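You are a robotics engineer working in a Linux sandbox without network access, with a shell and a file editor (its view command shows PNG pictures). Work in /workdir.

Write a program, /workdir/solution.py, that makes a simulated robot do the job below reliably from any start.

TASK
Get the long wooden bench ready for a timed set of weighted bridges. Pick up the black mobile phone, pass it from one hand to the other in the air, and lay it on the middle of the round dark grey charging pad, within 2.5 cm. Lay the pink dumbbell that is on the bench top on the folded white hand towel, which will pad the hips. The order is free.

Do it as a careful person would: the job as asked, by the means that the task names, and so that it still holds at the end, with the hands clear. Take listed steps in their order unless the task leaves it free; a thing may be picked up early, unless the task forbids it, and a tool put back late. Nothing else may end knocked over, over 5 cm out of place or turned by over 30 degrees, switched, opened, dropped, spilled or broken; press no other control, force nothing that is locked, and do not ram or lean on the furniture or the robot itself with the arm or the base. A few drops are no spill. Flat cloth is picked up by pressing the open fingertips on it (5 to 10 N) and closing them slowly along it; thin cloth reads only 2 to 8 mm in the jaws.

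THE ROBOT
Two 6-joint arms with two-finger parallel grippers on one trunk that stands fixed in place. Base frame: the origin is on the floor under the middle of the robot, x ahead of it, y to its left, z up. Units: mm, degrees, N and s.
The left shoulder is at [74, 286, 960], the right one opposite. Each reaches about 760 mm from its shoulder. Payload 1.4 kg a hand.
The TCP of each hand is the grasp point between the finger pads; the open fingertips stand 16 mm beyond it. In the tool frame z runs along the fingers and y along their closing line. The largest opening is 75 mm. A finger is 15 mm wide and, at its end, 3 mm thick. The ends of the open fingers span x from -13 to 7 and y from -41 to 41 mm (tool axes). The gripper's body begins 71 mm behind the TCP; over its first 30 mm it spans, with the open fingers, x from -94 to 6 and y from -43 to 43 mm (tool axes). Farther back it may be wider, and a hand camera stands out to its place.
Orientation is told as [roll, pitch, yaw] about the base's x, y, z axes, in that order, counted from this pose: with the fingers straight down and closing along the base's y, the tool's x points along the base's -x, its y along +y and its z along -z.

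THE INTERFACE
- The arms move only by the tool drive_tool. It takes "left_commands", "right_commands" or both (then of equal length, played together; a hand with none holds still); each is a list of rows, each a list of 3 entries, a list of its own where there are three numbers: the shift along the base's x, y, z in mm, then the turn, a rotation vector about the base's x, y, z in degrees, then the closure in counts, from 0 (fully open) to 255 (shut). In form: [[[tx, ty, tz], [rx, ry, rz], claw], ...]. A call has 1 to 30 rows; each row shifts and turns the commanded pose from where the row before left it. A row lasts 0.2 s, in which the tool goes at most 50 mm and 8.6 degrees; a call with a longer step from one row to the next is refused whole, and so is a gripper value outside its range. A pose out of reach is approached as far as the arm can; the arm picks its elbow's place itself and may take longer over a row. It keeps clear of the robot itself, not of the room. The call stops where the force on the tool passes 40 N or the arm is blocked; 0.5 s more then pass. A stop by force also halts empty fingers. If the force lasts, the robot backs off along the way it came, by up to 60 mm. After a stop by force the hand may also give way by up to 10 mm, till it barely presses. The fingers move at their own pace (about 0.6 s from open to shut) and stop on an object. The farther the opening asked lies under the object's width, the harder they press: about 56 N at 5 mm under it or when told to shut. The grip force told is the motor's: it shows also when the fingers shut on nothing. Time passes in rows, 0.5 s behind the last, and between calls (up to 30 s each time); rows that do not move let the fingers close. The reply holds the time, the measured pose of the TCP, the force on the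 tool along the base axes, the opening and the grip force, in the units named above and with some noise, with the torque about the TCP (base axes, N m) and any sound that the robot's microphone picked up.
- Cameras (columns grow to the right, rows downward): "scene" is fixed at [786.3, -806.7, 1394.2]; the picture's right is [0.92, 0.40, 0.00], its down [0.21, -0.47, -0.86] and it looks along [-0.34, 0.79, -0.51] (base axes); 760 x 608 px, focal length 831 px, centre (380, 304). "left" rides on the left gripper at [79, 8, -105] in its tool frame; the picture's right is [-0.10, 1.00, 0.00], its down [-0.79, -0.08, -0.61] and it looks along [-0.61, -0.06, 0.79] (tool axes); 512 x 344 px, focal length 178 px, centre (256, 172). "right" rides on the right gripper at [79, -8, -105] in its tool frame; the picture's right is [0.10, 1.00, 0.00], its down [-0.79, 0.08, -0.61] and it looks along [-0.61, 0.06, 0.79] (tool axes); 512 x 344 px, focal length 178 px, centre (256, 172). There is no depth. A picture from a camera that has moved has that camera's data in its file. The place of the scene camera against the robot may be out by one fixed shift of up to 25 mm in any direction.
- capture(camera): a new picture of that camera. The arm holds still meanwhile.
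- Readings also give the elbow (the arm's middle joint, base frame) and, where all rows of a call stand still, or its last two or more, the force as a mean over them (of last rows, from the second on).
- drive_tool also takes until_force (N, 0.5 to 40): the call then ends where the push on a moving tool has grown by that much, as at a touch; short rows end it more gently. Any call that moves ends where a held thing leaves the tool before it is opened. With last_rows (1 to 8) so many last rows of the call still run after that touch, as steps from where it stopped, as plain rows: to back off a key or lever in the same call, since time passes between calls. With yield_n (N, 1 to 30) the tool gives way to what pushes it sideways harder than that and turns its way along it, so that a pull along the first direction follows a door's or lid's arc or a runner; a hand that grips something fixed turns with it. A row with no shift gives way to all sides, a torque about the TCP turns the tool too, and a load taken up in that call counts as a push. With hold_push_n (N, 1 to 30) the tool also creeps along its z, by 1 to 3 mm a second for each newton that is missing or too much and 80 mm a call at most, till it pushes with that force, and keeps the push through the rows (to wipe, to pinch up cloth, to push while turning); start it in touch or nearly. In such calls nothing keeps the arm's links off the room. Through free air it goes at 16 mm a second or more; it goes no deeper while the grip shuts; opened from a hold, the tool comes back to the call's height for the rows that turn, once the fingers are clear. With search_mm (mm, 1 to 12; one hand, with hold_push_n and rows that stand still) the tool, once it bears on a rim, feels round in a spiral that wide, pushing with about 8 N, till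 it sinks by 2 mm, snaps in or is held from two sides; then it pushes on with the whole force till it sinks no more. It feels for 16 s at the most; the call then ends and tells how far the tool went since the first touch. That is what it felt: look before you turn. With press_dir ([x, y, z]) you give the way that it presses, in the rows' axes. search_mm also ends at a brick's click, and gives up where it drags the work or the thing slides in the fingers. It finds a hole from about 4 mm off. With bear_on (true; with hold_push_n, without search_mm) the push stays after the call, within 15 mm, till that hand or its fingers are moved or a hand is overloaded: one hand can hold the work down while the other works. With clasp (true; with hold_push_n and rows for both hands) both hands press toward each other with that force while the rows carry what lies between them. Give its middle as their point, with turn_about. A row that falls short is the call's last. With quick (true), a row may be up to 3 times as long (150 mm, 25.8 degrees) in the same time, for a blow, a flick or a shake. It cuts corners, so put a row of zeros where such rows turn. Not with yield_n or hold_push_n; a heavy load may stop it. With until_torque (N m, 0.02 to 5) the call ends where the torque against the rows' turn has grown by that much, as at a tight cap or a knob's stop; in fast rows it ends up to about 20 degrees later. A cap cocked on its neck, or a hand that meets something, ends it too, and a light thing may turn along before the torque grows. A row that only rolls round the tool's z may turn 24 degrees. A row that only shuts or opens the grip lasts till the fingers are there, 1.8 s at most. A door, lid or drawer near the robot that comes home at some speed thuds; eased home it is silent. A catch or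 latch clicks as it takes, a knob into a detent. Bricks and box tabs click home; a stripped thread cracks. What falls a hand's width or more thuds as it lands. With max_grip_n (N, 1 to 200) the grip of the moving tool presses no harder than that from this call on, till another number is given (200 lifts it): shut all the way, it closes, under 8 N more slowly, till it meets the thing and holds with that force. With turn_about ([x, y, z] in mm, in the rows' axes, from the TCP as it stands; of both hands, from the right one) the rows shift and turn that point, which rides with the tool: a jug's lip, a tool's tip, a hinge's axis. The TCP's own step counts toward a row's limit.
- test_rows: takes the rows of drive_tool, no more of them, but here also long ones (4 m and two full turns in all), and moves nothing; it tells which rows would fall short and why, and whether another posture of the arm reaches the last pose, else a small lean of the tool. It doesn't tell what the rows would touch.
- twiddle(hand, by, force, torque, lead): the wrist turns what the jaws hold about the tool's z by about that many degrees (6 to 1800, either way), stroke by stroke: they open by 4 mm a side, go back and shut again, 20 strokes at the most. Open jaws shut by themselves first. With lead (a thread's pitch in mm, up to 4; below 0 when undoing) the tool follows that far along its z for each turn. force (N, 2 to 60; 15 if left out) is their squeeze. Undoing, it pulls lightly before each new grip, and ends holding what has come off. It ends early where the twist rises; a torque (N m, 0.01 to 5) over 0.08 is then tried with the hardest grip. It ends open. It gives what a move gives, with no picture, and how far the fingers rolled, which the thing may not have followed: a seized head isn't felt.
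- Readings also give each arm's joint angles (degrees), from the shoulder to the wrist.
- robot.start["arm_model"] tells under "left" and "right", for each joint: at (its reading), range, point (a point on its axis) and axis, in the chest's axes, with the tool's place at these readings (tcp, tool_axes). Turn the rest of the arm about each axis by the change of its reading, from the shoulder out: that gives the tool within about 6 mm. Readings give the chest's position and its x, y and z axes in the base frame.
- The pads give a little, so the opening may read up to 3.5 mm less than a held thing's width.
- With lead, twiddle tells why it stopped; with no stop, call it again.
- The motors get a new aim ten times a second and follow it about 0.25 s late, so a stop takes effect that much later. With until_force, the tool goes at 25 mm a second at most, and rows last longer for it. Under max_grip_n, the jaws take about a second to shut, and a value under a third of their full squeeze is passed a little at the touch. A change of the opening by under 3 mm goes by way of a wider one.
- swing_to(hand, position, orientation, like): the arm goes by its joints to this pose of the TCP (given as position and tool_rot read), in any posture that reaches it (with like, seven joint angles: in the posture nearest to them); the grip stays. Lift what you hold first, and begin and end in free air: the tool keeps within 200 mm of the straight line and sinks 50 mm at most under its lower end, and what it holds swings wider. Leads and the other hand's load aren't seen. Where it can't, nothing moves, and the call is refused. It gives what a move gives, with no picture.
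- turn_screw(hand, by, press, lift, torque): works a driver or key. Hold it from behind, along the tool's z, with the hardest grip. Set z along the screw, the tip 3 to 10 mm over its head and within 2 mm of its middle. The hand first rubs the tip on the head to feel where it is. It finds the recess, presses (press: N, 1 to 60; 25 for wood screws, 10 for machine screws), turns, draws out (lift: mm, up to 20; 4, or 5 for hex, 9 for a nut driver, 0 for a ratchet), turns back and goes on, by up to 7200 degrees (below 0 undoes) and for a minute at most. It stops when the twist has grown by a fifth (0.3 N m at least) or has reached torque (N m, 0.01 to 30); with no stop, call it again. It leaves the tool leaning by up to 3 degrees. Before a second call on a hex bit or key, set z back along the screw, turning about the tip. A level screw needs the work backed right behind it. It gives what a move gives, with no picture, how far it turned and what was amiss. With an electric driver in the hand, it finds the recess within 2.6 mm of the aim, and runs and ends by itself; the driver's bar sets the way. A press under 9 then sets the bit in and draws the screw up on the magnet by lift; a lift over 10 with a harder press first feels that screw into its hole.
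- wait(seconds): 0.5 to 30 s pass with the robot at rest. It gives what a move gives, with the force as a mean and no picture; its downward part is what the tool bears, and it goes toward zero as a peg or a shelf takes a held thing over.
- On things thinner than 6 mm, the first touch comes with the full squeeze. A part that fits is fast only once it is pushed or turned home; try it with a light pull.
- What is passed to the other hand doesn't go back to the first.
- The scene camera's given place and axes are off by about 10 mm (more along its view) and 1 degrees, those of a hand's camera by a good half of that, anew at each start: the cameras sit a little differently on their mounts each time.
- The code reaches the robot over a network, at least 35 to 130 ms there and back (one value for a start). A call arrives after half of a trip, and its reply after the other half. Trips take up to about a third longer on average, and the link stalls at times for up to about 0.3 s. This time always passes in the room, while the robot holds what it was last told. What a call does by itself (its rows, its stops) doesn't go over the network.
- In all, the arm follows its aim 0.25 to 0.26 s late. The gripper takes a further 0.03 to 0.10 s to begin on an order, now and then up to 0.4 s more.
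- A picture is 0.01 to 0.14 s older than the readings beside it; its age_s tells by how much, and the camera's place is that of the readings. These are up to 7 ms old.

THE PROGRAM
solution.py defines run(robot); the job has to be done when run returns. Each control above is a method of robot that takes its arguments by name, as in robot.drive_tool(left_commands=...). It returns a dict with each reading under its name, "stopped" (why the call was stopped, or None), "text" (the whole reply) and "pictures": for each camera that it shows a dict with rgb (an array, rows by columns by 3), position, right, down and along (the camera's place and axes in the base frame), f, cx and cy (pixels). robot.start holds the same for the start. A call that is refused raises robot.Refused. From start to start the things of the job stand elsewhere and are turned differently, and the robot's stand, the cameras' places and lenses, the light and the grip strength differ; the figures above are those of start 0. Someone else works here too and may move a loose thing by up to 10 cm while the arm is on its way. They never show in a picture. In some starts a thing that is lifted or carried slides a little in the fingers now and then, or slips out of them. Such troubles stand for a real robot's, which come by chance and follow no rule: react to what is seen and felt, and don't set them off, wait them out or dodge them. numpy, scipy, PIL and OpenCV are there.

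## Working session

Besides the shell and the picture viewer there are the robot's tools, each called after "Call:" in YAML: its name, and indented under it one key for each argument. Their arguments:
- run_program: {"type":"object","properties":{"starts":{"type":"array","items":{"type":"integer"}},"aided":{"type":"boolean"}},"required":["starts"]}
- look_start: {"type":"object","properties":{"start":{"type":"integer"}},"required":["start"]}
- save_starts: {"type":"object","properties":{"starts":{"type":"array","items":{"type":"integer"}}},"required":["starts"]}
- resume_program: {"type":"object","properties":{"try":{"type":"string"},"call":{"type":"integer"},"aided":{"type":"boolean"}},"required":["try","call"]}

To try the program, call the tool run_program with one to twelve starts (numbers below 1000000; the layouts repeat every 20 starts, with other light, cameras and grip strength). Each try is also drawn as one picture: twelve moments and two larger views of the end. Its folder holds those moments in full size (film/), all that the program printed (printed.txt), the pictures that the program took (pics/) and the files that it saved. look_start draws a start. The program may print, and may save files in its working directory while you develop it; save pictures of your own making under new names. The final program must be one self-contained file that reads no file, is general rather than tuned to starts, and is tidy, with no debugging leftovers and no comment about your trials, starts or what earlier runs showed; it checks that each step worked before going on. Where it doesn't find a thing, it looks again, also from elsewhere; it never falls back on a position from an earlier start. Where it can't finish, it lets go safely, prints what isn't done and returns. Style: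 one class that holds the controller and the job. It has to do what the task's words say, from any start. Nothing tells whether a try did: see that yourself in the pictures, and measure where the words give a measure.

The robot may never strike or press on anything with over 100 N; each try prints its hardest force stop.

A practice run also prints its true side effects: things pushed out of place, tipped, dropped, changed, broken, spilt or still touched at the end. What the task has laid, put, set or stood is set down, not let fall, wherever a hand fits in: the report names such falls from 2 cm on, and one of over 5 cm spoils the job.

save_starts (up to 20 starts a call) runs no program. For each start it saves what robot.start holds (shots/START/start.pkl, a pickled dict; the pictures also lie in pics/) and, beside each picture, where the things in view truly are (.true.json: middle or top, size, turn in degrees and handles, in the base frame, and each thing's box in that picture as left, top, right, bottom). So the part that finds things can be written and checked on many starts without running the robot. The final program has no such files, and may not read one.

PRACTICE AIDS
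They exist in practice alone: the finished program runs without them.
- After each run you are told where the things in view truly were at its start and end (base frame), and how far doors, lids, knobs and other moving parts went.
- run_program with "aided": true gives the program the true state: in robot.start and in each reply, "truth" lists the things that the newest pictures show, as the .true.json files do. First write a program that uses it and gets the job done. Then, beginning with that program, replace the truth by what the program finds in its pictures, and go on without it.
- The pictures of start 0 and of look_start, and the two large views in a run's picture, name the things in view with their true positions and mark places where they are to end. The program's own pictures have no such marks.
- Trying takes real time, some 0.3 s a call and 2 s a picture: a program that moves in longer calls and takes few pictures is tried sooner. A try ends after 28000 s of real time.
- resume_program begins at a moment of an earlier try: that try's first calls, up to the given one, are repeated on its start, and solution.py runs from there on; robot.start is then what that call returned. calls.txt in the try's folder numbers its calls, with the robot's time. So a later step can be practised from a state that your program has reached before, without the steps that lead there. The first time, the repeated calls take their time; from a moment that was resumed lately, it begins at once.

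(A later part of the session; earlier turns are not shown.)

Call:
run_program:
  starts: [160,161,162,163,164,165,166,167,168,169,170,171]

```text
start 160: the program ran to its end; ended at 236 s after 123 calls; force stops 0; side effects: none; picture: runs/017_start160/film.png
truly, at the start (base frame, mm): mobile phone middle [443.0, -282.0, 785.0], turned 0.0 degrees; charging pad top [630.0, -80.0, 790.0], turned 0.0 degrees; dumbbell middle [335.0, -137.0, 810.0], turned -110.0 degrees; hand towel middle [560.0, 220.0, 791.0]; phone reset key middle [496.0, -268.0, 790.0], slid to -0.0 (shut 0.0, open 1.0); phone start key middle [496.0, -296.0, 790.0], slid to -0.0 (shut 0.0, open 1.0); timer start key middle [635.0, -262.0, 844.0], slid to -0.0 (shut 0.0, open 2.0); timer reset key middle [635.0, -312.0, 844.0], slid to -0.0 (shut 0.0, open 2.0); timer dial middle [640.0, -370.0, 855.0], turned to -0.0 degrees (shut -45.0, open 45.0); interval timer middle [645.0, -320.0, 811.0], turned -90.0 degrees; charging pad middle [630.0, -80.0, 785.0], turned 0.0 degrees; trainer plunger middle [610.0, -530.0, 833.0], slid to -0.0 (shut 0.0, open 15.0); left bench drawer middle [503.0, 100.0, 649.0], slid to 0.0 (shut 0.0, open 360.0); middle bench drawer middle [503.0, -430.0, 649.0], slid to 0.0 (shut 0.0, open 360.0); finger press trainer middle [610.0, -530.0, 797.0], turned 0.0 degrees
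truly, at the end (base frame, mm): mobile phone middle [631.0, -80.0, 795.0], turned 144.0 degrees; charging pad top [630.0, -80.0, 790.0], turned 0.0 degrees; dumbbell middle [557.0, 227.0, 823.0], turned -62.0 degrees; hand towel middle [560.0, 221.0, 791.0]; trainer plunger middle [610.0, -530.0, 833.0], slid to -0.0 (shut 0.0, open 15.0); finger press trainer middle [610.0, -530.0, 797.0], turned 0.0 degrees; middle bench drawer middle [503.0, -430.0, 649.0], slid to 0.0 (shut 0.0, open 360.0); timer dial middle [640.0, -370.0, 855.0], turned to -0.0 degrees (shut -45.0, open 45.0)
truly, parts that move: phone reset key slides from 0 (shut) to 1 (open) mm: -0 at the start, -0 to -0 on the way, -0 at the end; phone start key slides from 0 (shut) to 1 (open) mm: -0 at the start, -0 to -0 on the way, -0 at the end; timer start key slides from 0 (shut) to 2 (open) mm: -0 at the start, -0 to -0 on the way, -0 at the end; timer reset key slides from 0 (shut) to 2 (open) mm: -0 at the start, -0 to -0 on the way, -0 at the end; timer dial turns from -45 (shut) to 45 (open) degrees: -0 at the start, -0 to -0 on the way, -0 at the end; trainer plunger slides from 0 (shut) to 15 (open) mm: -0 at the start, -0 to -0 on the way, -0 at the end; left bench drawer slides from 0 (shut) to 360 (open) mm: 0 at the start, 0 to 0 on the way, 0 at the end; middle bench drawer slides from 0 (shut) to 360 (open) mm: 0 at the start, 0 to 0 on the way, 0 at the end
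Trouble: stopped in row 11 (left hand): the held thing left the tool; the commanded pose is now the measured one.
Done.

start 161: the program ran to its end; ended at 200 s after 112 calls; force stops 0; side effects: none; picture: runs/017_start161/film.png
truly, at the start (base frame, mm): mobile phone middle [451.0, -234.0, 785.0], turned 0.0 degrees; charging pad top [580.0, -80.0, 790.0], turned 0.0 degrees; dumbbell middle [373.0, -88.0, 810.0], turned 177.0 degrees; hand towel middle [510.0, 220.0, 791.0]; trainer plunger middle [560.0, -530.0, 833.0], slid to -0.0 (shut 0.0, open 15.0); finger press trainer middle [560.0, -530.0, 797.0], turned 0.0 degrees; timer dial middle [590.0, -370.0, 855.0], turned to -0.0 degrees (shut -45.0, open 45.0); left bench drawer middle [453.0, 100.0, 649.0], slid to 0.0 (shut 0.0, open 360.0); phone start key middle [504.0, -248.0, 790.0], slid to -0.0 (shut 0.0, open 1.0); timer reset key middle [585.0, -312.0, 844.0], slid to -0.0 (shut 0.0, open 2.0); middle bench drawer middle [453.0, -430.0, 649.0], slid to 0.0 (shut 0.0, open 360.0); phone reset key middle [504.0, -220.0, 790.0], slid to -0.0 (shut 0.0, open 1.0); charging pad middle [580.0, -80.0, 785.0], turned 0.0 degrees; interval timer middle [595.0, -320.0, 811.0], turned -90.0 degrees; timer start key middle [585.0, -262.0, 844.0], slid to -0.0 (shut 0.0, open 2.0)
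truly, at the end (base frame, mm): mobile phone middle [579.0, -81.0, 795.0], turned 143.0 degrees; charging pad top [580.0, -80.0, 790.0], turned 0.0 degrees; dumbbell middle [509.0, 224.0, 823.0], turned 104.0 degrees; hand towel middle [510.0, 220.0, 791.0]; trainer plunger middle [560.0, -530.0, 833.0], slid to -0.0 (shut 0.0, open 15.0); finger press trainer middle [560.0, -530.0, 797.0], turned 0.0 degrees; timer dial middle [590.0, -370.0, 855.0], turned to -0.0 degrees (shut -45.0, open 45.0); middle bench drawer middle [453.0, -430.0, 649.0], slid to 0.0 (shut 0.0, open 360.0); timer reset key middle [585.0, -312.0, 844.0], slid to -0.0 (shut 0.0, open 2.0); interval timer middle [595.0, -320.0, 811.0], turned -90.0 degrees; timer start key middle [585.0, -262.0, 844.0], slid to -0.0 (shut 0.0, open 2.0)
truly, parts that move: trainer plunger slides from 0 (shut) to 15 (open) mm: -0 at the start, -0 to -0 on the way, -0 at the end; timer dial turns from -45 (shut) to 45 (open) degrees: -0 at the start, -0 to -0 on the way, -0 at the end; left bench drawer slides from 0 (shut) to 360 (open) mm: 0 at the start, 0 to 0 on the way, 0 at the end; phone start key slides from 0 (shut) to 1 (open) mm: -0 at the start, -0 to -0 on the way, -0 at the end; timer reset key slides from 0 (shut) to 2 (open) mm: -0 at the start, -0 to -0 on the way, -0 at the end; middle bench drawer slides from 0 (shut) to 360 (open) mm: 0 at the start, 0 to 0 on the way, 0 at the end; phone reset key slides from 0 (shut) to 1 (open) mm: -0 at the start, -0 to -0 on the way, -0 at the end; timer start key slides from 0 (shut) to 2 (open) mm: -0 at the start, -0 to -0 on the way, -0 at the end
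Trouble: the phone has moved.
Done.

start 162: the program ran to its end; ended at 173 s after 91 calls; force stops 0; side effects: none; picture: runs/017_start162/film.png
truly, at the start (base frame, mm): mobile phone middle [550.0, -182.0, 785.0], turned 0.0 degrees; charging pad top [630.0, -80.0, 790.0], turned 0.0 degrees; dumbbell middle [355.0, 37.0, 810.0], turned 62.0 degrees; hand towel middle [560.0, 220.0, 791.0]; trainer plunger middle [610.0, -530.0, 833.0], slid to -0.0 (shut 0.0, open 15.0); left bench drawer middle [503.0, 100.0, 649.0], slid to 0.0 (shut 0.0, open 360.0); finger press trainer middle [610.0, -530.0, 797.0], turned 0.0 degrees; timer dial middle [640.0, -370.0, 855.0], turned to -0.0 degrees (shut -45.0, open 45.0); middle bench drawer middle [503.0, -430.0, 649.0], slid to 0.0 (shut 0.0, open 360.0); timer reset key middle [635.0, -312.0, 844.0], slid to -0.0 (shut 0.0, open 2.0); interval timer middle [645.0, -320.0, 811.0], turned -90.0 degrees; timer start key middle [635.0, -262.0, 844.0], slid to -0.0 (shut 0.0, open 2.0); charging pad middle [630.0, -80.0, 785.0], turned 0.0 degrees
truly, at the end (base frame, mm): mobile phone middle [635.0, -80.0, 795.0], turned 149.0 degrees; charging pad top [630.0, -80.0, 790.0], turned 0.0 degrees; dumbbell middle [558.0, 208.0, 823.0], turned 109.0 degrees; hand towel middle [560.0, 220.0, 791.0]; trainer plunger middle [610.0, -530.0, 833.0], slid to -0.0 (shut 0.0, open 15.0); finger press trainer middle [610.0, -530.0, 797.0], turned 0.0 degrees; middle bench drawer middle [503.0, -430.0, 649.0], slid to 0.0 (shut 0.0, open 360.0); timer dial middle [640.0, -370.0, 855.0], turned to -0.0 degrees (shut -45.0, open 45.0); timer reset key middle [635.0, -312.0, 844.0], slid to -0.0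 (shut 0.0, open 2.0)
truly, parts that move: trainer plunger slides from 0 (shut) to 15 (open) mm: -0 at the start, -0 to -0 on the way, -0 at the end; left bench drawer slides from 0 (shut) to 360 (open) mm: 0 at the start, 0 to 0 on the way, 0 at the end; timer dial turns from -45 (shut) to 45 (open) degrees: -0 at the start, -0 to -0 on the way, -0 at the end; middle bench drawer slides from 0 (shut) to 360 (open) mm: 0 at the start, 0 to 0 on the way, 0 at the end; timer reset key slides from 0 (shut) to 2 (open) mm: -0 at the start, -0 to -0 on the way, -0 at the end; timer start key slides from 0 (shut) to 2 (open) mm: -0 at the start, -0 to -0 on the way, -0 at the end; phone reset key slides from 0 (shut) to 1 (open) mm: -0 at the start, -0 to -0 on the way, -0 at the end; phone start key slides from 0 (shut) to 1 (open) mm: -0 at the start, -0 to -0 on the way, -0 at the end
Done.

start 163: the program ran to its end; ended at 182 s after 102 calls; force stops 0; side effects: none; picture: runs/017_start163/film.png
truly, at the start (base frame, mm): mobile phone middle [442.0, -162.0, 785.0], turned 0.0 degrees; charging pad top [630.0, -30.0, 790.0], turned 0.0 degrees; dumbbell middle [376.0, -19.0, 810.0], turned -156.0 degrees; hand towel middle [560.0, 270.0, 791.0]; trainer plunger middle [610.0, -480.0, 833.0], slid to -0.0 (shut 0.0, open 15.0); finger press trainer middle [610.0, -480.0, 797.0], turned 0.0 degrees; timer dial middle [640.0, -320.0, 855.0], turned to -0.0 degrees (shut -45.0, open 45.0); phone start key middle [495.0, -176.0, 790.0], slid to -0.0 (shut 0.0, open 1.0); phone reset key middle [495.0, -148.0, 790.0], slid to -0.0 (shut 0.0, open 1.0); middle bench drawer middle [503.0, -380.0, 649.0], slid to 0.0 (shut 0.0, open 360.0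)
truly, at the end (base frame, mm): mobile phone middle [636.0, -26.0, 795.0], turned 168.0 degrees; charging pad top [630.0, -30.0, 790.0], turned 0.0 degrees; dumbbell middle [556.0, 261.0, 823.0], turned -104.0 degrees; hand towel middle [560.0, 270.0, 791.0]; trainer plunger middle [610.0, -480.0, 833.0], slid to -0.0 (shut 0.0, open 15.0); finger press trainer middle [610.0, -480.0, 797.0], turned 0.0 degrees
truly, parts that move: trainer plunger slides from 0 (shut) to 15 (open) mm: -0 at the start, -0 to -0 on the way, -0 at the end; timer dial turns from -45 (shut) to 45 (open) degrees: -0 at the start, -0 to -0 on the way, -0 at the end; phone start key slides from 0 (shut) to 1 (open) mm: -0 at the start, -0 to -0 on the way, -0 at the end; phone reset key slides from 0 (shut) to 1 (open) mm: -0 at the start, -0 to -0 on the way, -0 at the end; middle bench drawer slides from 0 (shut) to 360 (open) mm: 0 at the start, 0 to 0 on the way, 0 at the end; timer start key slides from 0 (shut) to 2 (open) mm: -0 at the start, -0 to -0 on the way, -0 at the end; timer reset key slides from 0 (shut) to 2 (open) mm: -0 at the start, -0 to -0 on the way, -0 at the end; left bench drawer slides from 0 (shut) to 360 (open) mm: 0 at the start, 0 to 0 on the way, 0 at the end
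Done.

start 164: the program ran to its end; ended at 214 s after 129 calls; force stops 0; side effects: none; picture: runs/017_start164/film.png
truly, at the start (base frame, mm): mobile phone middle [392.0, -205.0, 785.0], turned 0.0 degrees; charging pad top [630.0, 20.0, 790.0], turned 0.0 degrees; dumbbell middle [424.0, 24.0, 810.0], turned 25.0 degrees; hand towel middle [560.0, 320.0, 791.0]; phone start key middle [445.0, -219.0, 790.0], slid to -0.0 (shut 0.0, open 1.0); phone reset key middle [445.0, -191.0, 790.0], slid to -0.0 (shut 0.0, open 1.0); trainer plunger middle [610.0, -430.0, 833.0], slid to -0.0 (shut 0.0, open 15.0); finger press trainer middle [610.0, -430.0, 797.0], turned 0.0 degrees; left bench drawer middle [503.0, 200.0, 649.0], slid to 0.0 (shut 0.0, open 360.0); charging pad middle [630.0, 20.0, 785.0], turned 0.0 degrees; timer dial middle [640.0, -270.0, 855.0], turned to -0.0 degrees (shut -45.0, open 45.0); middle bench drawer middle [503.0, -330.0, 649.0], slid to 0.0 (shut 0.0, open 360.0)
truly, at the end (base frame, mm): mobile phone middle [634.0, 18.0, 795.0], turned 168.0 degrees; charging pad top [630.0, 20.0, 790.0], turned 0.0 degrees; dumbbell middle [552.0, 291.0, 823.0], turned 4.0 degrees; hand towel middle [560.0, 320.0, 791.0]; trainer plunger middle [610.0, -430.0, 833.0], slid to -0.0 (shut 0.0, open 15.0); finger press trainer middle [610.0, -430.0, 797.0], turned 0.0 degrees
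truly, parts that move: phone start key slides from 0 (shut) to 1 (open) mm: -0 at the start, -0 to -0 on the way, -0 at the end; phone reset key slides from 0 (shut) to 1 (open) mm: -0 at the start, -0 to -0 on the way, -0 at the end; trainer plunger slides from 0 (shut) to 15 (open) mm: -0 at the start, -0 to -0 on the way, -0 at the end; left bench drawer slides from 0 (shut) to 360 (open) mm: 0 at the start, 0 to 0 on the way, 0 at the end; timer dial turns from -45 (shut) to 45 (open) degrees: -0 at the start, -0 to -0 on the way, -0 at the end; middle bench drawer slides from 0 (shut) to 360 (open) mm: 0 at the start, 0 to 0 on the way, 0 at the end; timer start key slides from 0 (shut) to 2 (open) mm: -0 at the start, -0 to -0 on the way, -0 at the end; timer reset key slides from 0 (shut) to 2 (open) mm: -0 at the start, -0 to -0 on the way, -0 at the end
Trouble: stopped in row 10 (right hand): the held thing left the tool; the commanded pose is now the measured one.
Done.

start 165: the program ran to its end; ended at 282 s after 152 calls; force stops 0; side effects: none; picture: runs/017_start165/film.png
truly, at the start (base frame, mm): mobile phone middle [349.0, -167.0, 785.0], turned 0.0 degrees; charging pad top [630.0, -80.0, 790.0], turned 0.0 degrees; dumbbell middle [514.0, -114.0, 810.0], turned 98.0 degrees; hand towel middle [560.0, 220.0, 791.0]; phone start key middle [402.0, -181.0, 790.0], slid to -0.0 (shut 0.0, open 1.0); phone reset key middle [402.0, -153.0, 790.0], slid to -0.0 (shut 0.0, open 1.0); timer start key middle [635.0, -262.0, 844.0], slid to -0.0 (shut 0.0, open 2.0); timer reset key middle [635.0, -312.0, 844.0], slid to -0.0 (shut 0.0, open 2.0); charging pad middle [630.0, -80.0, 785.0], turned 0.0 degrees; left bench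 drawer middle [503.0, 100.0, 649.0], slid to 0.0 (shut 0.0, open 360.0); timer dial middle [640.0, -370.0, 855.0], turned to -0.0 degrees (shut -45.0, open 45.0); interval timer middle [645.0, -320.0, 811.0], turned -90.0 degrees
truly, at the end (base frame, mm): mobile phone middle [633.0, -82.0, 795.0], turned 170.0 degrees; charging pad top [630.0, -80.0, 790.0], turned 0.0 degrees; dumbbell middle [558.0, 213.0, 823.0], turned 103.0 degrees; hand towel middle [560.0, 220.0, 791.0]; trainer plunger middle [610.0, -530.0, 833.0], slid to -0.0 (shut 0.0, open 15.0); finger press trainer middle [610.0, -530.0, 797.0], turned 0.0 degrees; middle bench drawer middle [503.0, -430.0, 649.0], slid to 0.0 (shut 0.0, open 360.0); timer dial middle [640.0, -370.0, 855.0], turned to -0.0 degrees (shut -45.0, open 45.0); timer reset key middle [635.0, -312.0, 844.0], slid to -0.0 (shut 0.0, open 2.0)
truly, parts that move: phone start key slides from 0 (shut) to 1 (open) mm: -0 at the start, -0 to -0 on the way, -0 at the end; phone reset key slides from 0 (shut) to 1 (open) mm: -0 at the start, -0 to -0 on the way, -0 at the end; timer start key slides from 0 (shut) to 2 (open) mm: -0 at the start, -0 to -0 on the way, -0 at the end; timer reset key slides from 0 (shut) to 2 (open) mm: -0 at the start, -0 to -0 on the way, -0 at the end; left bench drawer slides from 0 (shut) to 360 (open) mm: 0 at the start, 0 to 0 on the way, 0 at the end; timer dial turns from -45 (shut) to 45 (open) degrees: -0 at the start, -0 to -0 on the way, -0 at the end; trainer plunger slides from 0 (shut) to 15 (open) mm: -0 at the start, -0 to -0 on the way, -0 at the end; middle bench drawer slides from 0 (shut) to 360 (open) mm: 0 at the start, 0 to 0 on the way, 0 at the end
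Trouble: stopped in row 9 (left hand): the held thing left the tool; the commanded pose is now the measured one.
Done.

start 166: the program ran to its end; ended at 178 s after 99 calls; force stops 0; side effects: none; picture: runs/017_start166/film.png
truly, at the start (base frame, mm): mobile phone middle [307.0, -198.0, 785.0], turned 0.0 degrees; charging pad top [580.0, -30.0, 790.0], turned 0.0 degrees; dumbbell middle [406.0, -8.0, 810.0], turned -10.0 degrees; hand towel middle [510.0, 270.0, 791.0]; phone reset key middle [360.0, -184.0, 790.0], slid to -0.0 (shut 0.0, open 1.0); phone start key middle [360.0, -212.0, 790.0], slid to -0.0 (shut 0.0, open 1.0); timer start key middle [585.0, -212.0, 844.0], slid to -0.0 (shut 0.0, open 2.0); timer reset key middle [585.0, -262.0, 844.0], slid to -0.0 (shut 0.0, open 2.0); timer dial middle [590.0, -320.0, 855.0], turned to -0.0 degrees (shut -45.0, open 45.0); interval timer middle [595.0, -270.0, 811.0], turned -90.0 degrees; charging pad middle [580.0, -30.0, 785.0], turned 0.0 degrees; left bench drawer middle [453.0, 150.0, 649.0], slid to 0.0 (shut 0.0, open 360.0); middle bench drawer middle [453.0, -380.0, 649.0], slid to 0.0 (shut 0.0, open 360.0); trainer plunger middle [560.0, -480.0, 833.0], slid to -0.0 (shut 0.0, open 15.0)
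truly, at the end (base frame, mm): mobile phone middle [582.0, -34.0, 795.0], turned -27.0 degrees; charging pad top [580.0, -30.0, 790.0], turned 0.0 degrees; dumbbell middle [506.0, 286.0, 823.0], turned -75.0 degrees; hand towel middle [510.0, 270.0, 791.0]; trainer plunger middle [560.0, -480.0, 833.0], slid to -0.0 (shut 0.0, open 15.0); finger press trainer middle [560.0, -480.0, 797.0], turned 0.0 degrees; timer dial middle [590.0, -320.0, 855.0], turned to -0.0 degrees (shut -45.0, open 45.0); middle bench drawer middle [453.0, -380.0, 649.0], slid to 0.0 (shut 0.0, open 360.0); timer reset key middle [585.0, -262.0, 844.0], slid to -0.0 (shut 0.0, open 2.0)
truly, parts that move: phone reset key slides from 0 (shut) to 1 (open) mm: -0 at the start, -0 to -0 on the way, -0 at the end; phone start key slides from 0 (shut) to 1 (open) mm: -0 at the start, -0 to -0 on the way, -0 at the end; timer start key slides from 0 (shut) to 2 (open) mm: -0 at the start, -0 to -0 on the way, -0 at the end; timer reset key slides from 0 (shut) to 2 (open) mm: -0 at the start, -0 to -0 on the way, -0 at the end; timer dial turns from -45 (shut) to 45 (open) degrees: -0 at the start, -0 to -0 on the way, -0 at the end; left bench drawer slides from 0 (shut) to 360 (open) mm: 0 at the start, 0 to 0 on the way, 0 at the end; middle bench drawer slides from 0 (shut) to 360 (open) mm: 0 at the start, 0 to 0 on the way, 0 at the end; trainer plunger slides from 0 (shut) to 15 (open) mm: -0 at the start, -0 to -0 on the way, -0 at the end
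Done.

start 167: the program ran to its end; ended at 287 s after 156 calls; force stops 0; side effects: none; picture: runs/017_start167/film.png
truly, at the start (base frame, mm): mobile phone middle [419.0, 57.0, 785.0], turned 45.0 degrees; charging pad top [502.0, 318.0, 790.0], turned 45.0 degrees; dumbbell middle [279.0, 199.0, 810.0], turned 137.0 degrees; hand towel middle [240.0, 481.0, 791.0]; charging pad middle [502.0, 318.0, 785.0], turned 45.0 degrees; left bench drawer middle [285.0, 356.0, 649.0], slid to 0.0 (shut 0.0, open 360.0); phone reset key middle [447.0, 104.0, 790.0], slid to -0.0 (shut 0.0, open 1.0); lid middle [707.0, 354.0, 990.0], turned -35.0 degrees; phone start key middle [466.0, 84.0, 790.0], slid to -0.0 (shut 0.0, open 1.0); timer start key middle [634.0, 193.0, 844.0], slid to -0.0 (shut 0.0, open 2.0); water bottle middle [707.0, 354.0, 886.0], turned -35.0 degrees; charging pad cord middle [631.0, 624.0, 789.0]; timer reset key middle [670.0, 158.0, 844.0], slid to -0.0 (shut 0.0, open 2.0)
truly, at the end (base frame, mm): mobile phone middle [512.0, 319.0, 795.0], turned -155.0 degrees; charging pad top [502.0, 318.0, 790.0], turned 45.0 degrees; dumbbell middle [240.0, 465.0, 823.0], turned -62.0 degrees; hand towel middle [241.0, 481.0, 791.0]; phone start key middle [458.0, 310.0, 800.0], slid to -0.0 (shut 0.0, open 1.0); phone reset key middle [470.0, 284.0, 800.0], slid to -0.0 (shut 0.0, open 1.0); charging pad middle [502.0, 318.0, 785.0], turned 45.0 degrees
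truly, parts that move: left bench drawer slides from 0 (shut) to 360 (open) mm: 0 at the start, 0 to 0 on the way, 0 at the end; phone reset key slides from 0 (shut) to 1 (open) mm: -0 at the start, -0 to -0 on the way, -0 at the end; phone start key slides from 0 (shut) to 1 (open) mm: -0 at the start, -0 to -0 on the way, -0 at the end; timer start key slides from 0 (shut) to 2 (open) mm: -0 at the start, -0 to -0 on the way, -0 at the end; timer reset key slides from 0 (shut) to 2 (open) mm: -0 at the start, -0 to -0 on the way, -0 at the end; timer dial turns from -45 (shut) to 45 (open) degrees: -0 at the start, -0 to -0 on the way, -0 at the end; middle bench drawer slides from 0 (shut) to 360 (open) mm: 0 at the start, 0 to 0 on the way, 0 at the end; trainer plunger slides from 0 (shut) to 15 (open) mm: -0 at the start, -0 to -0 on the way, -0 at the end
Trouble: stopped in row 9 (left hand): the held thing left the tool; the commanded pose is now the measured one.
Trouble: stopped in row 15 (left hand): the held thing left the tool; the commanded pose is now the measured one.
Trouble: the phone has moved.
Done.

start 168: the program ran to its end; ended at 242 s after 151 calls; force stops 0; side effects: none; picture: runs/017_start168/film.png
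truly, at the start (base frame, mm): mobile phone middle [294.0, -104.0, 785.0], turned 0.0 degrees; charging pad top [580.0, -30.0, 790.0], turned 0.0 degrees; dumbbell middle [329.0, 55.0, 810.0], turned 100.0 degrees; hand towel middle [510.0, 270.0, 791.0]; phone start key middle [347.0, -118.0, 790.0], slid to -0.0 (shut 0.0, open 1.0); phone reset key middle [347.0, -90.0, 790.0], slid to -0.0 (shut 0.0, open 1.0); timer start key middle [585.0, -212.0, 844.0], slid to -0.0 (shut 0.0, open 2.0); timer reset key middle [585.0, -262.0, 844.0], slid to -0.0 (shut 0.0, open 2.0); charging pad middle [580.0, -30.0, 785.0], turned 0.0 degrees; interval timer middle [595.0, -270.0, 811.0], turned -90.0 degrees; left bench drawer middle [453.0, 150.0, 649.0], slid to 0.0 (shut 0.0, open 360.0); timer dial middle [590.0, -320.0, 855.0], turned to -0.0 degrees (shut -45.0, open 45.0); lid middle [750.0, -150.0, 990.0], turned -80.0 degrees
truly, at the end (base frame, mm): mobile phone middle [584.0, -31.0, 795.0], turned 165.0 degrees; charging pad top [580.0, -30.0, 790.0], turned 0.0 degrees; dumbbell middle [504.0, 264.0, 823.0], turned 105.0 degrees; hand towel middle [510.0, 270.0, 791.0]; trainer plunger middle [560.0, -480.0, 833.0], slid to -0.0 (shut 0.0, open 15.0); finger press trainer middle [560.0, -480.0, 797.0], turned 0.0 degrees; timer dial middle [590.0, -320.0, 855.0], turned to -0.0 degrees (shut -45.0, open 45.0); middle bench drawer middle [453.0, -380.0, 649.0], slid to 0.0 (shut 0.0, open 360.0); timer reset key middle [585.0, -262.0, 844.0], slid to -0.0 (shut 0.0, open 2.0)
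truly, parts that move: phone start key slides from 0 (shut) to 1 (open) mm: -0 at the start, -0 to -0 on the way, -0 at the end; phone reset key slides from 0 (shut) to 1 (open) mm: -0 at the start, -0 to -0 on the way, -0 at the end; timer start key slides from 0 (shut) to 2 (open) mm: -0 at the start, -0 to -0 on the way, -0 at the end; timer reset key slides from 0 (shut) to 2 (open) mm: -0 at the start, -0 to -0 on the way, -0 at the end; left bench drawer slides from 0 (shut) to 360 (open) mm: 0 at the start, 0 to 0 on the way, 0 at the end; timer dial turns from -45 (shut) to 45 (open) degrees: -0 at the start, -0 to -0 on the way, -0 at the end; trainer plunger slides from 0 (shut) to 15 (open) mm: -0 at the start, -0 to -0 on the way, -0 at the end; middle bench drawer slides from 0 (shut) to 360 (open) mm: 0 at the start, 0 to 0 on the way, 0 at the end
Done.

start 169: the program ran to its end; ended at 215 s after 106 calls; force stops 0; side effects: none; picture: runs/017_start169/film.png
truly, at the start (base frame, mm): mobile phone middle [436.0, -231.0, 785.0], turned 0.0 degrees; charging pad top [630.0, -80.0, 790.0], turned 0.0 degrees; dumbbell middle [433.0, -55.0, 810.0], turned -7.0 degrees; hand towel middle [560.0, 220.0, 791.0]; phone start key middle [489.0, -245.0, 790.0], slid to -0.0 (shut 0.0, open 1.0); trainer plunger middle [610.0, -530.0, 833.0], slid to -0.0 (shut 0.0, open 15.0); phone reset key middle [489.0, -217.0, 790.0], slid to -0.0 (shut 0.0, open 1.0); finger press trainer middle [610.0, -530.0, 797.0], turned 0.0 degrees; left bench drawer middle [503.0, 100.0, 649.0], slid to 0.0 (shut 0.0, open 360.0); timer dial middle [640.0, -370.0, 855.0], turned to -0.0 degrees (shut -45.0, open 45.0); middle bench drawer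 middle [503.0, -430.0, 649.0], slid to 0.0 (shut 0.0, open 360.0); timer reset key middle [635.0, -312.0, 844.0], slid to -0.0 (shut 0.0, open 2.0)
truly, at the end (base frame, mm): mobile phone middle [631.0, -77.0, 795.0], turned 148.0 degrees; charging pad top [630.0, -80.0, 790.0], turned 0.0 degrees; dumbbell middle [560.0, 213.0, 823.0], turned -59.0 degrees; hand towel middle [560.0, 220.0, 791.0]; trainer plunger middle [610.0, -530.0, 833.0], slid to -0.0 (shut 0.0, open 15.0); finger press trainer middle [610.0, -530.0, 797.0], turned 0.0 degrees; middle bench drawer middle [503.0, -430.0, 649.0], slid to 0.0 (shut 0.0, open 360.0); timer dial middle [640.0, -370.0, 855.0], turned to -0.0 degrees (shut -45.0, open 45.0)
truly, parts that move: phone start key slides from 0 (shut) to 1 (open) mm: -0 at the start, -0 to -0 on the way, -0 at the end; trainer plunger slides from 0 (shut) to 15 (open) mm: -0 at the start, -0 to -0 on the way, -0 at the end; phone reset key slides from 0 (shut) to 1 (open) mm: -0 at the start, -0 to -0 on the way, -0 at the end; left bench drawer slides from 0 (shut) to 360 (open) mm: 0 at the start, 0 to 0 on the way, 0 at the end; timer dial turns from -45 (shut) to 45 (open) degrees: -0 at the start, -0 to -0 on the way, -0 at the end; middle bench drawer slides from 0 (shut) to 360 (open) mm: 0 at the start, 0 to 0 on the way, 0 at the end; timer reset key slides from 0 (shut) to 2 (open) mm: -0 at the start, -0 to -0 on the way, -0 at the end; timer start key slides from 0 (shut) to 2 (open) mm: -0 at the start, -0 to -0 on the way, -0 at the end
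Trouble: stopped in row 9 (left hand): the held thing left the tool; the commanded pose is now the measured one.
Done.

start 170: the program ran to its end; ended at 178 s after 99 calls; force stops 0; side effects: none; picture: runs/017_start170/film.png
truly, at the start (base frame, mm): mobile phone middle [494.0, -138.0, 785.0], turned 0.0 degrees; charging pad top [630.0, -30.0, 790.0], turned 0.0 degrees; dumbbell middle [357.0, -11.0, 810.0], turned -80.0 degrees; hand towel middle [560.0, 270.0, 791.0]; trainer plunger middle [610.0, -480.0, 833.0], slid to -0.0 (shut 0.0, open 15.0); finger press trainer middle [610.0, -480.0, 797.0], turned 0.0 degrees; left bench drawer middle [503.0, 150.0, 649.0], slid to 0.0 (shut 0.0, open 360.0); phone reset key middle [547.0, -124.0, 790.0], slid to -0.0 (shut 0.0, open 1.0); charging pad middle [630.0, -30.0, 785.0], turned 0.0 degrees; phone start key middle [547.0, -152.0, 790.0], slid to -0.0 (shut 0.0, open 1.0); timer dial middle [640.0, -320.0, 855.0], turned to -0.0 degrees (shut -45.0, open 45.0); middle bench drawer middle [503.0, -380.0, 649.0], slid to 0.0 (shut 0.0, open 360.0); timer reset key middle [635.0, -262.0, 844.0], slid to -0.0 (shut 0.0, open 2.0)
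truly, at the end (base frame, mm): mobile phone middle [627.0, -29.0, 795.0], turned 163.0 degrees; charging pad top [630.0, -30.0, 790.0], turned 0.0 degrees; dumbbell middle [550.0, 263.0, 823.0], turned 2.0 degrees; hand towel middle [560.0, 270.0, 791.0]; trainer plunger middle [610.0, -480.0, 833.0], slid to -0.0 (shut 0.0, open 15.0); finger press trainer middle [610.0, -480.0, 797.0], turned 0.0 degrees; middle bench drawer middle [503.0, -380.0, 649.0], slid to 0.0 (shut 0.0, open 360.0)
truly, parts that move: trainer plunger slides from 0 (shut) to 15 (open) mm: -0 at the start, -0 to -0 on the way, -0 at the end; left bench drawer slides from 0 (shut) to 360 (open) mm: 0 at the start, 0 to 0 on the way, 0 at the end; phone reset key slides from 0 (shut) to 1 (open) mm: -0 at the start, -0 to -0 on the way, -0 at the end; phone start key slides from 0 (shut) to 1 (open) mm: -0 at the start, -0 to -0 on the way, -0 at the end; timer dial turns from -45 (shut) to 45 (open) degrees: -0 at the start, -0 to -0 on the way, -0 at the end; middle bench drawer slides from 0 (shut) to 360 (open) mm: 0 at the start, 0 to 0 on the way, 0 at the end; timer reset key slides from 0 (shut) to 2 (open) mm: -0 at the start, -0 to -0 on the way, -0 at the end; timer start key slides from 0 (shut) to 2 (open) mm: -0 at the start, -0 to -0 on the way, -0 at the end
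Done.

start 171: the program ran to its end; ended at 181 s after 99 calls; force stops 0; side effects: none; picture: runs/017_start171/film.png
truly, at the start (base frame, mm): mobile phone middle [442.0, -318.0, 785.0], turned 0.0 degrees; charging pad top [630.0, -130.0, 790.0], turned 0.0 degrees; dumbbell middle [429.0, -214.0, 810.0], turned -177.0 degrees; hand towel middle [560.0, 170.0, 791.0]; phone start key middle [495.0, -332.0, 790.0], slid to -0.0 (shut 0.0, open 1.0); phone reset key middle [495.0, -304.0, 790.0], slid to -0.0 (shut 0.0, open 1.0); left bench drawer middle [503.0, 50.0, 649.0], slid to 0.0 (shut 0.0, open 360.0); trainer plunger middle [610.0, -580.0, 833.0], slid to -0.0 (shut 0.0, open 15.0); charging pad middle [630.0, -130.0, 785.0], turned 0.0 degrees
truly, at the end (base frame, mm): mobile phone middle [632.0, -133.0, 795.0], turned 144.0 degrees; charging pad top [630.0, -130.0, 790.0], turned 0.0 degrees; dumbbell middle [562.0, 176.0, 823.0], turned -118.0 degrees; hand towel middle [560.0, 170.0, 791.0]; trainer plunger middle [610.0, -580.0, 833.0], slid to -0.0 (shut 0.0, open 15.0); finger press trainer middle [610.0, -580.0, 797.0], turned 0.0 degrees; timer dial middle [640.0, -420.0, 855.0], turned to -0.0 degrees (shut -45.0, open 45.0); middle bench drawer middle [503.0, -480.0, 649.0], slid to 0.0 (shut 0.0, open 360.0); timer reset key middle [635.0, -362.0, 844.0], slid to -0.0 (shut 0.0, open 2.0)
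truly, parts that move: phone start key slides from 0 (shut) to 1 (open) mm: -0 at the start, -0 to -0 on the way, -0 at the end; phone reset key slides from 0 (shut) to 1 (open) mm: -0 at the start, -0 to -0 on the way, -0 at the end; left bench drawer slides from 0 (shut) to 360 (open) mm: 0 at the start, 0 to 0 on the way, 0 at the end; trainer plunger slides from 0 (shut) to 15 (open) mm: -0 at the start, -0 to -0 on the way, -0 at the end; middle bench drawer slides from 0 (shut) to 360 (open) mm: 0 at the start, 0 to 0 on the way, 0 at the end; timer dial turns from -45 (shut) to 45 (open) degrees: -0 at the start, -0 to -0 on the way, -0 at the end; timer reset key slides from 0 (shut) to 2 (open) mm: -0 at the start, -0 to -0 on the way, -0 at the end; timer start key slides from 0 (shut) to 2 (open) mm: -0 at the start, -0 to -0 on the way, -0 at the end
Done.
```

```bash
cd /workdir/runs; grep -n -B7 -A4 '^## Trouble: stopped' 017_start167/log.txt | cut -c1-200; echo; grep -h -B3 '^## Trouble: stopped' 017_start16[059]/log.txt | cut -c1-150
```

```text
22-  36.6 l [ 6. -3.  1. -0. -1. -0.] at [282.1 195.3 859. ] [ -0.  -8. -42.] F [-2.  2.  0.] w 75.0 0.1 
23-seen #6 l dumbbell [280.2 195.2 808.9   0.4  -1.3 -41.8] tool in it [ 2.5  1.7 50.1 -0.7 -6.7 -0.1] (np.float64(0.96), np.float64(0.88))
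24-  38.9 l [ -2.  -0. -50.   0.  -0.   0.] at [284.7 192.7 811.6] [  0.  -9. -42.] F [-0. -1.  2.] w 75.0 0.1 
25-  39.8 l [-4.  3. -3.  0.  1.  0.] at [279.3 194.4 808.7] [ -0.  -8. -42.] F [2. 0. 1.] w 75.0 0.1 
26-  41.3 l [0. 0. 0. 0. 0. 0.] at [278.8 194.2 808.6] [  0.  -8. -42.] F [1. 2. 3.] w 33.1 51.5 
27-  42.7 l [13. -6. 12. -1. -3.  0.] at [279.4 194.1 809.5] [  0.  -8. -42.] F [-1.  2. -8.] w 33.1 52.2 
28-  45.1 l [ 0.  0. 76.  0.  0.  0.] at [290.1 189.8 879. ] [  1. -10. -42.] F [1. 1. 2.] w 0.3 35.9 stopped in row 9 (left hand): the held thing left the tool; the commanded pose is now the measured
29:## Trouble: stopped in row 9 (left hand): the held thing left the tool; the commanded pose is now the measured one.
30-  46.6 l [0. 0. 0. 0. 0. 0.] at [290.1 189.8 878.4] [  1. -10. -42.] F [-0. -0.  0.] w 74.7 0.0 
31-  48.4 l [ 0.  0. 32.  0.  0.  0.] at [288.3 191.2 904.8] [  1.  -9. -42.] F [ 0.  1. -2.] w 74.7 0.2 
32-  52.0 l [-48. 309.  80.  -0.  -1.  90.] at [242.7 498.2 988.4] [  0. -11.  48.] F [-0. -1. -2.] w 74.7 0.0 
33-  53.1 r [0. 0. 0. 0. 0. 0.] at [ 241.3 -501.3  982.5] [ -0. -10. -48.] F [ 1. -1.  0.] w 74.9 0.1 
--
47-seen #12 l dumbbell [282.3 196.9 810.5  -0.6  -1.3 -41.4] tool in it [  3.6   0.3  49.9   0.7 -18.9  -0.2] (np.float64(0.96), np.float64(0.73))
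48-  77.1 l [ -2.   1. -50.   0.   0.  -0.] at [287.4 195.  815.4] [  0. -21. -41.] F [-1. -1.  2.] w 74.7 0.1 
49-  77.9 l [-5.  2. -5.  0.  1. -0.] at [283.7 196.2 811.9] [  0. -20. -41.] F [-0. -0.  2.] w 74.7 0.1 
50-  79.4 l [0. 0. 0. 0. 0. 0.] at [282.  195.1 811. ] [ -0. -20. -41.] F [-0.  0.  3.] w 33.1 51.7 
51-  80.8 l [15. -7. 14. -2. -3.  0.] at [282.7 195.  811.8] [ -0. -20. -41.] F [ 1. -1. -6.] w 33.1 52.2 
52-  83.4 l [ 0.  0. 73.  0.  0.  0.] at [277.3 199.5 874.6] [ -1. -18. -41.] F [  0.   0. -13.] w 33.1 52.0 
53-  87.1 l [-38. 280.  11.  -1.  -2.  12.] at [283.4 432.9 906.2] [  1. -23. -32.] F [1. 2. 1.] w 0.0 35.1 stopped in row 15 (left hand): the held thing left the tool; the commanded pose is now the m
54:## Trouble: stopped in row 15 (left hand): the held thing left the tool; the commanded pose is now the measured one.
55-  88.5 l [0. 0. 0. 0. 0. 0.] at [283.4 433.  906.1] [  1. -23. -32.] F [0. 1. 1.] w 74.9 0.0 
56-  91.9 l [-43.  68.  79.  -1.  16.  79.] at [240.8 497.9 984.4] [ -0. -10.  47.] F [-2. -3. -3.] w 74.9 0.1 
57-  93.0 r [0. 0. 0. 0. 0. 0.] at [ 241.3 -501.2  982.5] [ -0. -10. -48.] F [ 0. -0.  0.] w 74.9 0.0 
58-found #13 phone [428.  54. 785.  46.] dumbbell [349. 407. 830. 147.] pad [507. 322. 785.   0.] towel [239. 480. 791.  46.] timer [693. 161. 811. -45.]

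  50.6 l [ 11. -19.  47.  -5.  -3.   0.] at [ 328.5 -139.5  813.4] [  -1.  -29. -108.] F [-6.  8. -9.] w 32.7 55.6 
  53.2 l [ 0.  0. 72.  0.  0.  0.] at [ 329.4 -142.2  881.5] [  -2.  -29. -108.] F [ -9.  13. -12.] w 31.5 55.8 
  56.0 l [226. 375.   1.  -1.  -2.  49.] at [461.4 -38.9 915.1] [  3. -33. -92.] F [-9.  5. -2.] w 0.1 42.9 stopped in row 11 (left hand): the held th
## Trouble: stopped in row 11 (left hand): the held thing left the tool; the commanded pose is now the measured one.
--
  49.0 l [0. 0. 0. 0. 0. 0.] at [ 511.4 -112.5  815.4] [ 26. -37. -97.] F [-2.  2.  0.] w 33.4 55.5 
  50.5 l [ 19. -18.  68.  -5.  -5.   0.] at [ 508.7 -109.6  820.9] [ 24. -36. -96.] F [  3.  -3. -10.] w 33.4 55.5 
  53.2 l [ 0.  0. 69.  0.  0.  0.] at [ 528.2 -125.6  945.7] [  33.  -41. -102.] F [ 0.  1. -0.] w 0.0 41.9 stopped in row 9 (left hand): the held thi
## Trouble: stopped in row 9 (left hand): the held thing left the tool; the commanded pose is now the measured one.
--
  46.7 l [0. 0. 0. 0. 0. 0.] at [435.7 -65.6 816.4] [  0. -30.  -9.] F [-1.  1.  2.] w 33.3 56.7 
  48.2 l [ 16. -15.  48.  -4.  -5.   0.] at [435.8 -64.4 819.4] [  0. -30.  -9.] F [ -7.   6. -10.] w 33.3 57.3 
  50.6 l [ 0.  0. 66.  0.  0.  0.] at [451.5 -79.5 914. ] [ -4. -34.  -6.] F [-4.  4. -1.] w 0.2 42.7 stopped in row 9 (left hand): the held thing lef
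## Trouble: stopped in row 9 (left hand): the held thing left the tool; the commanded pose is now the measured one.
```

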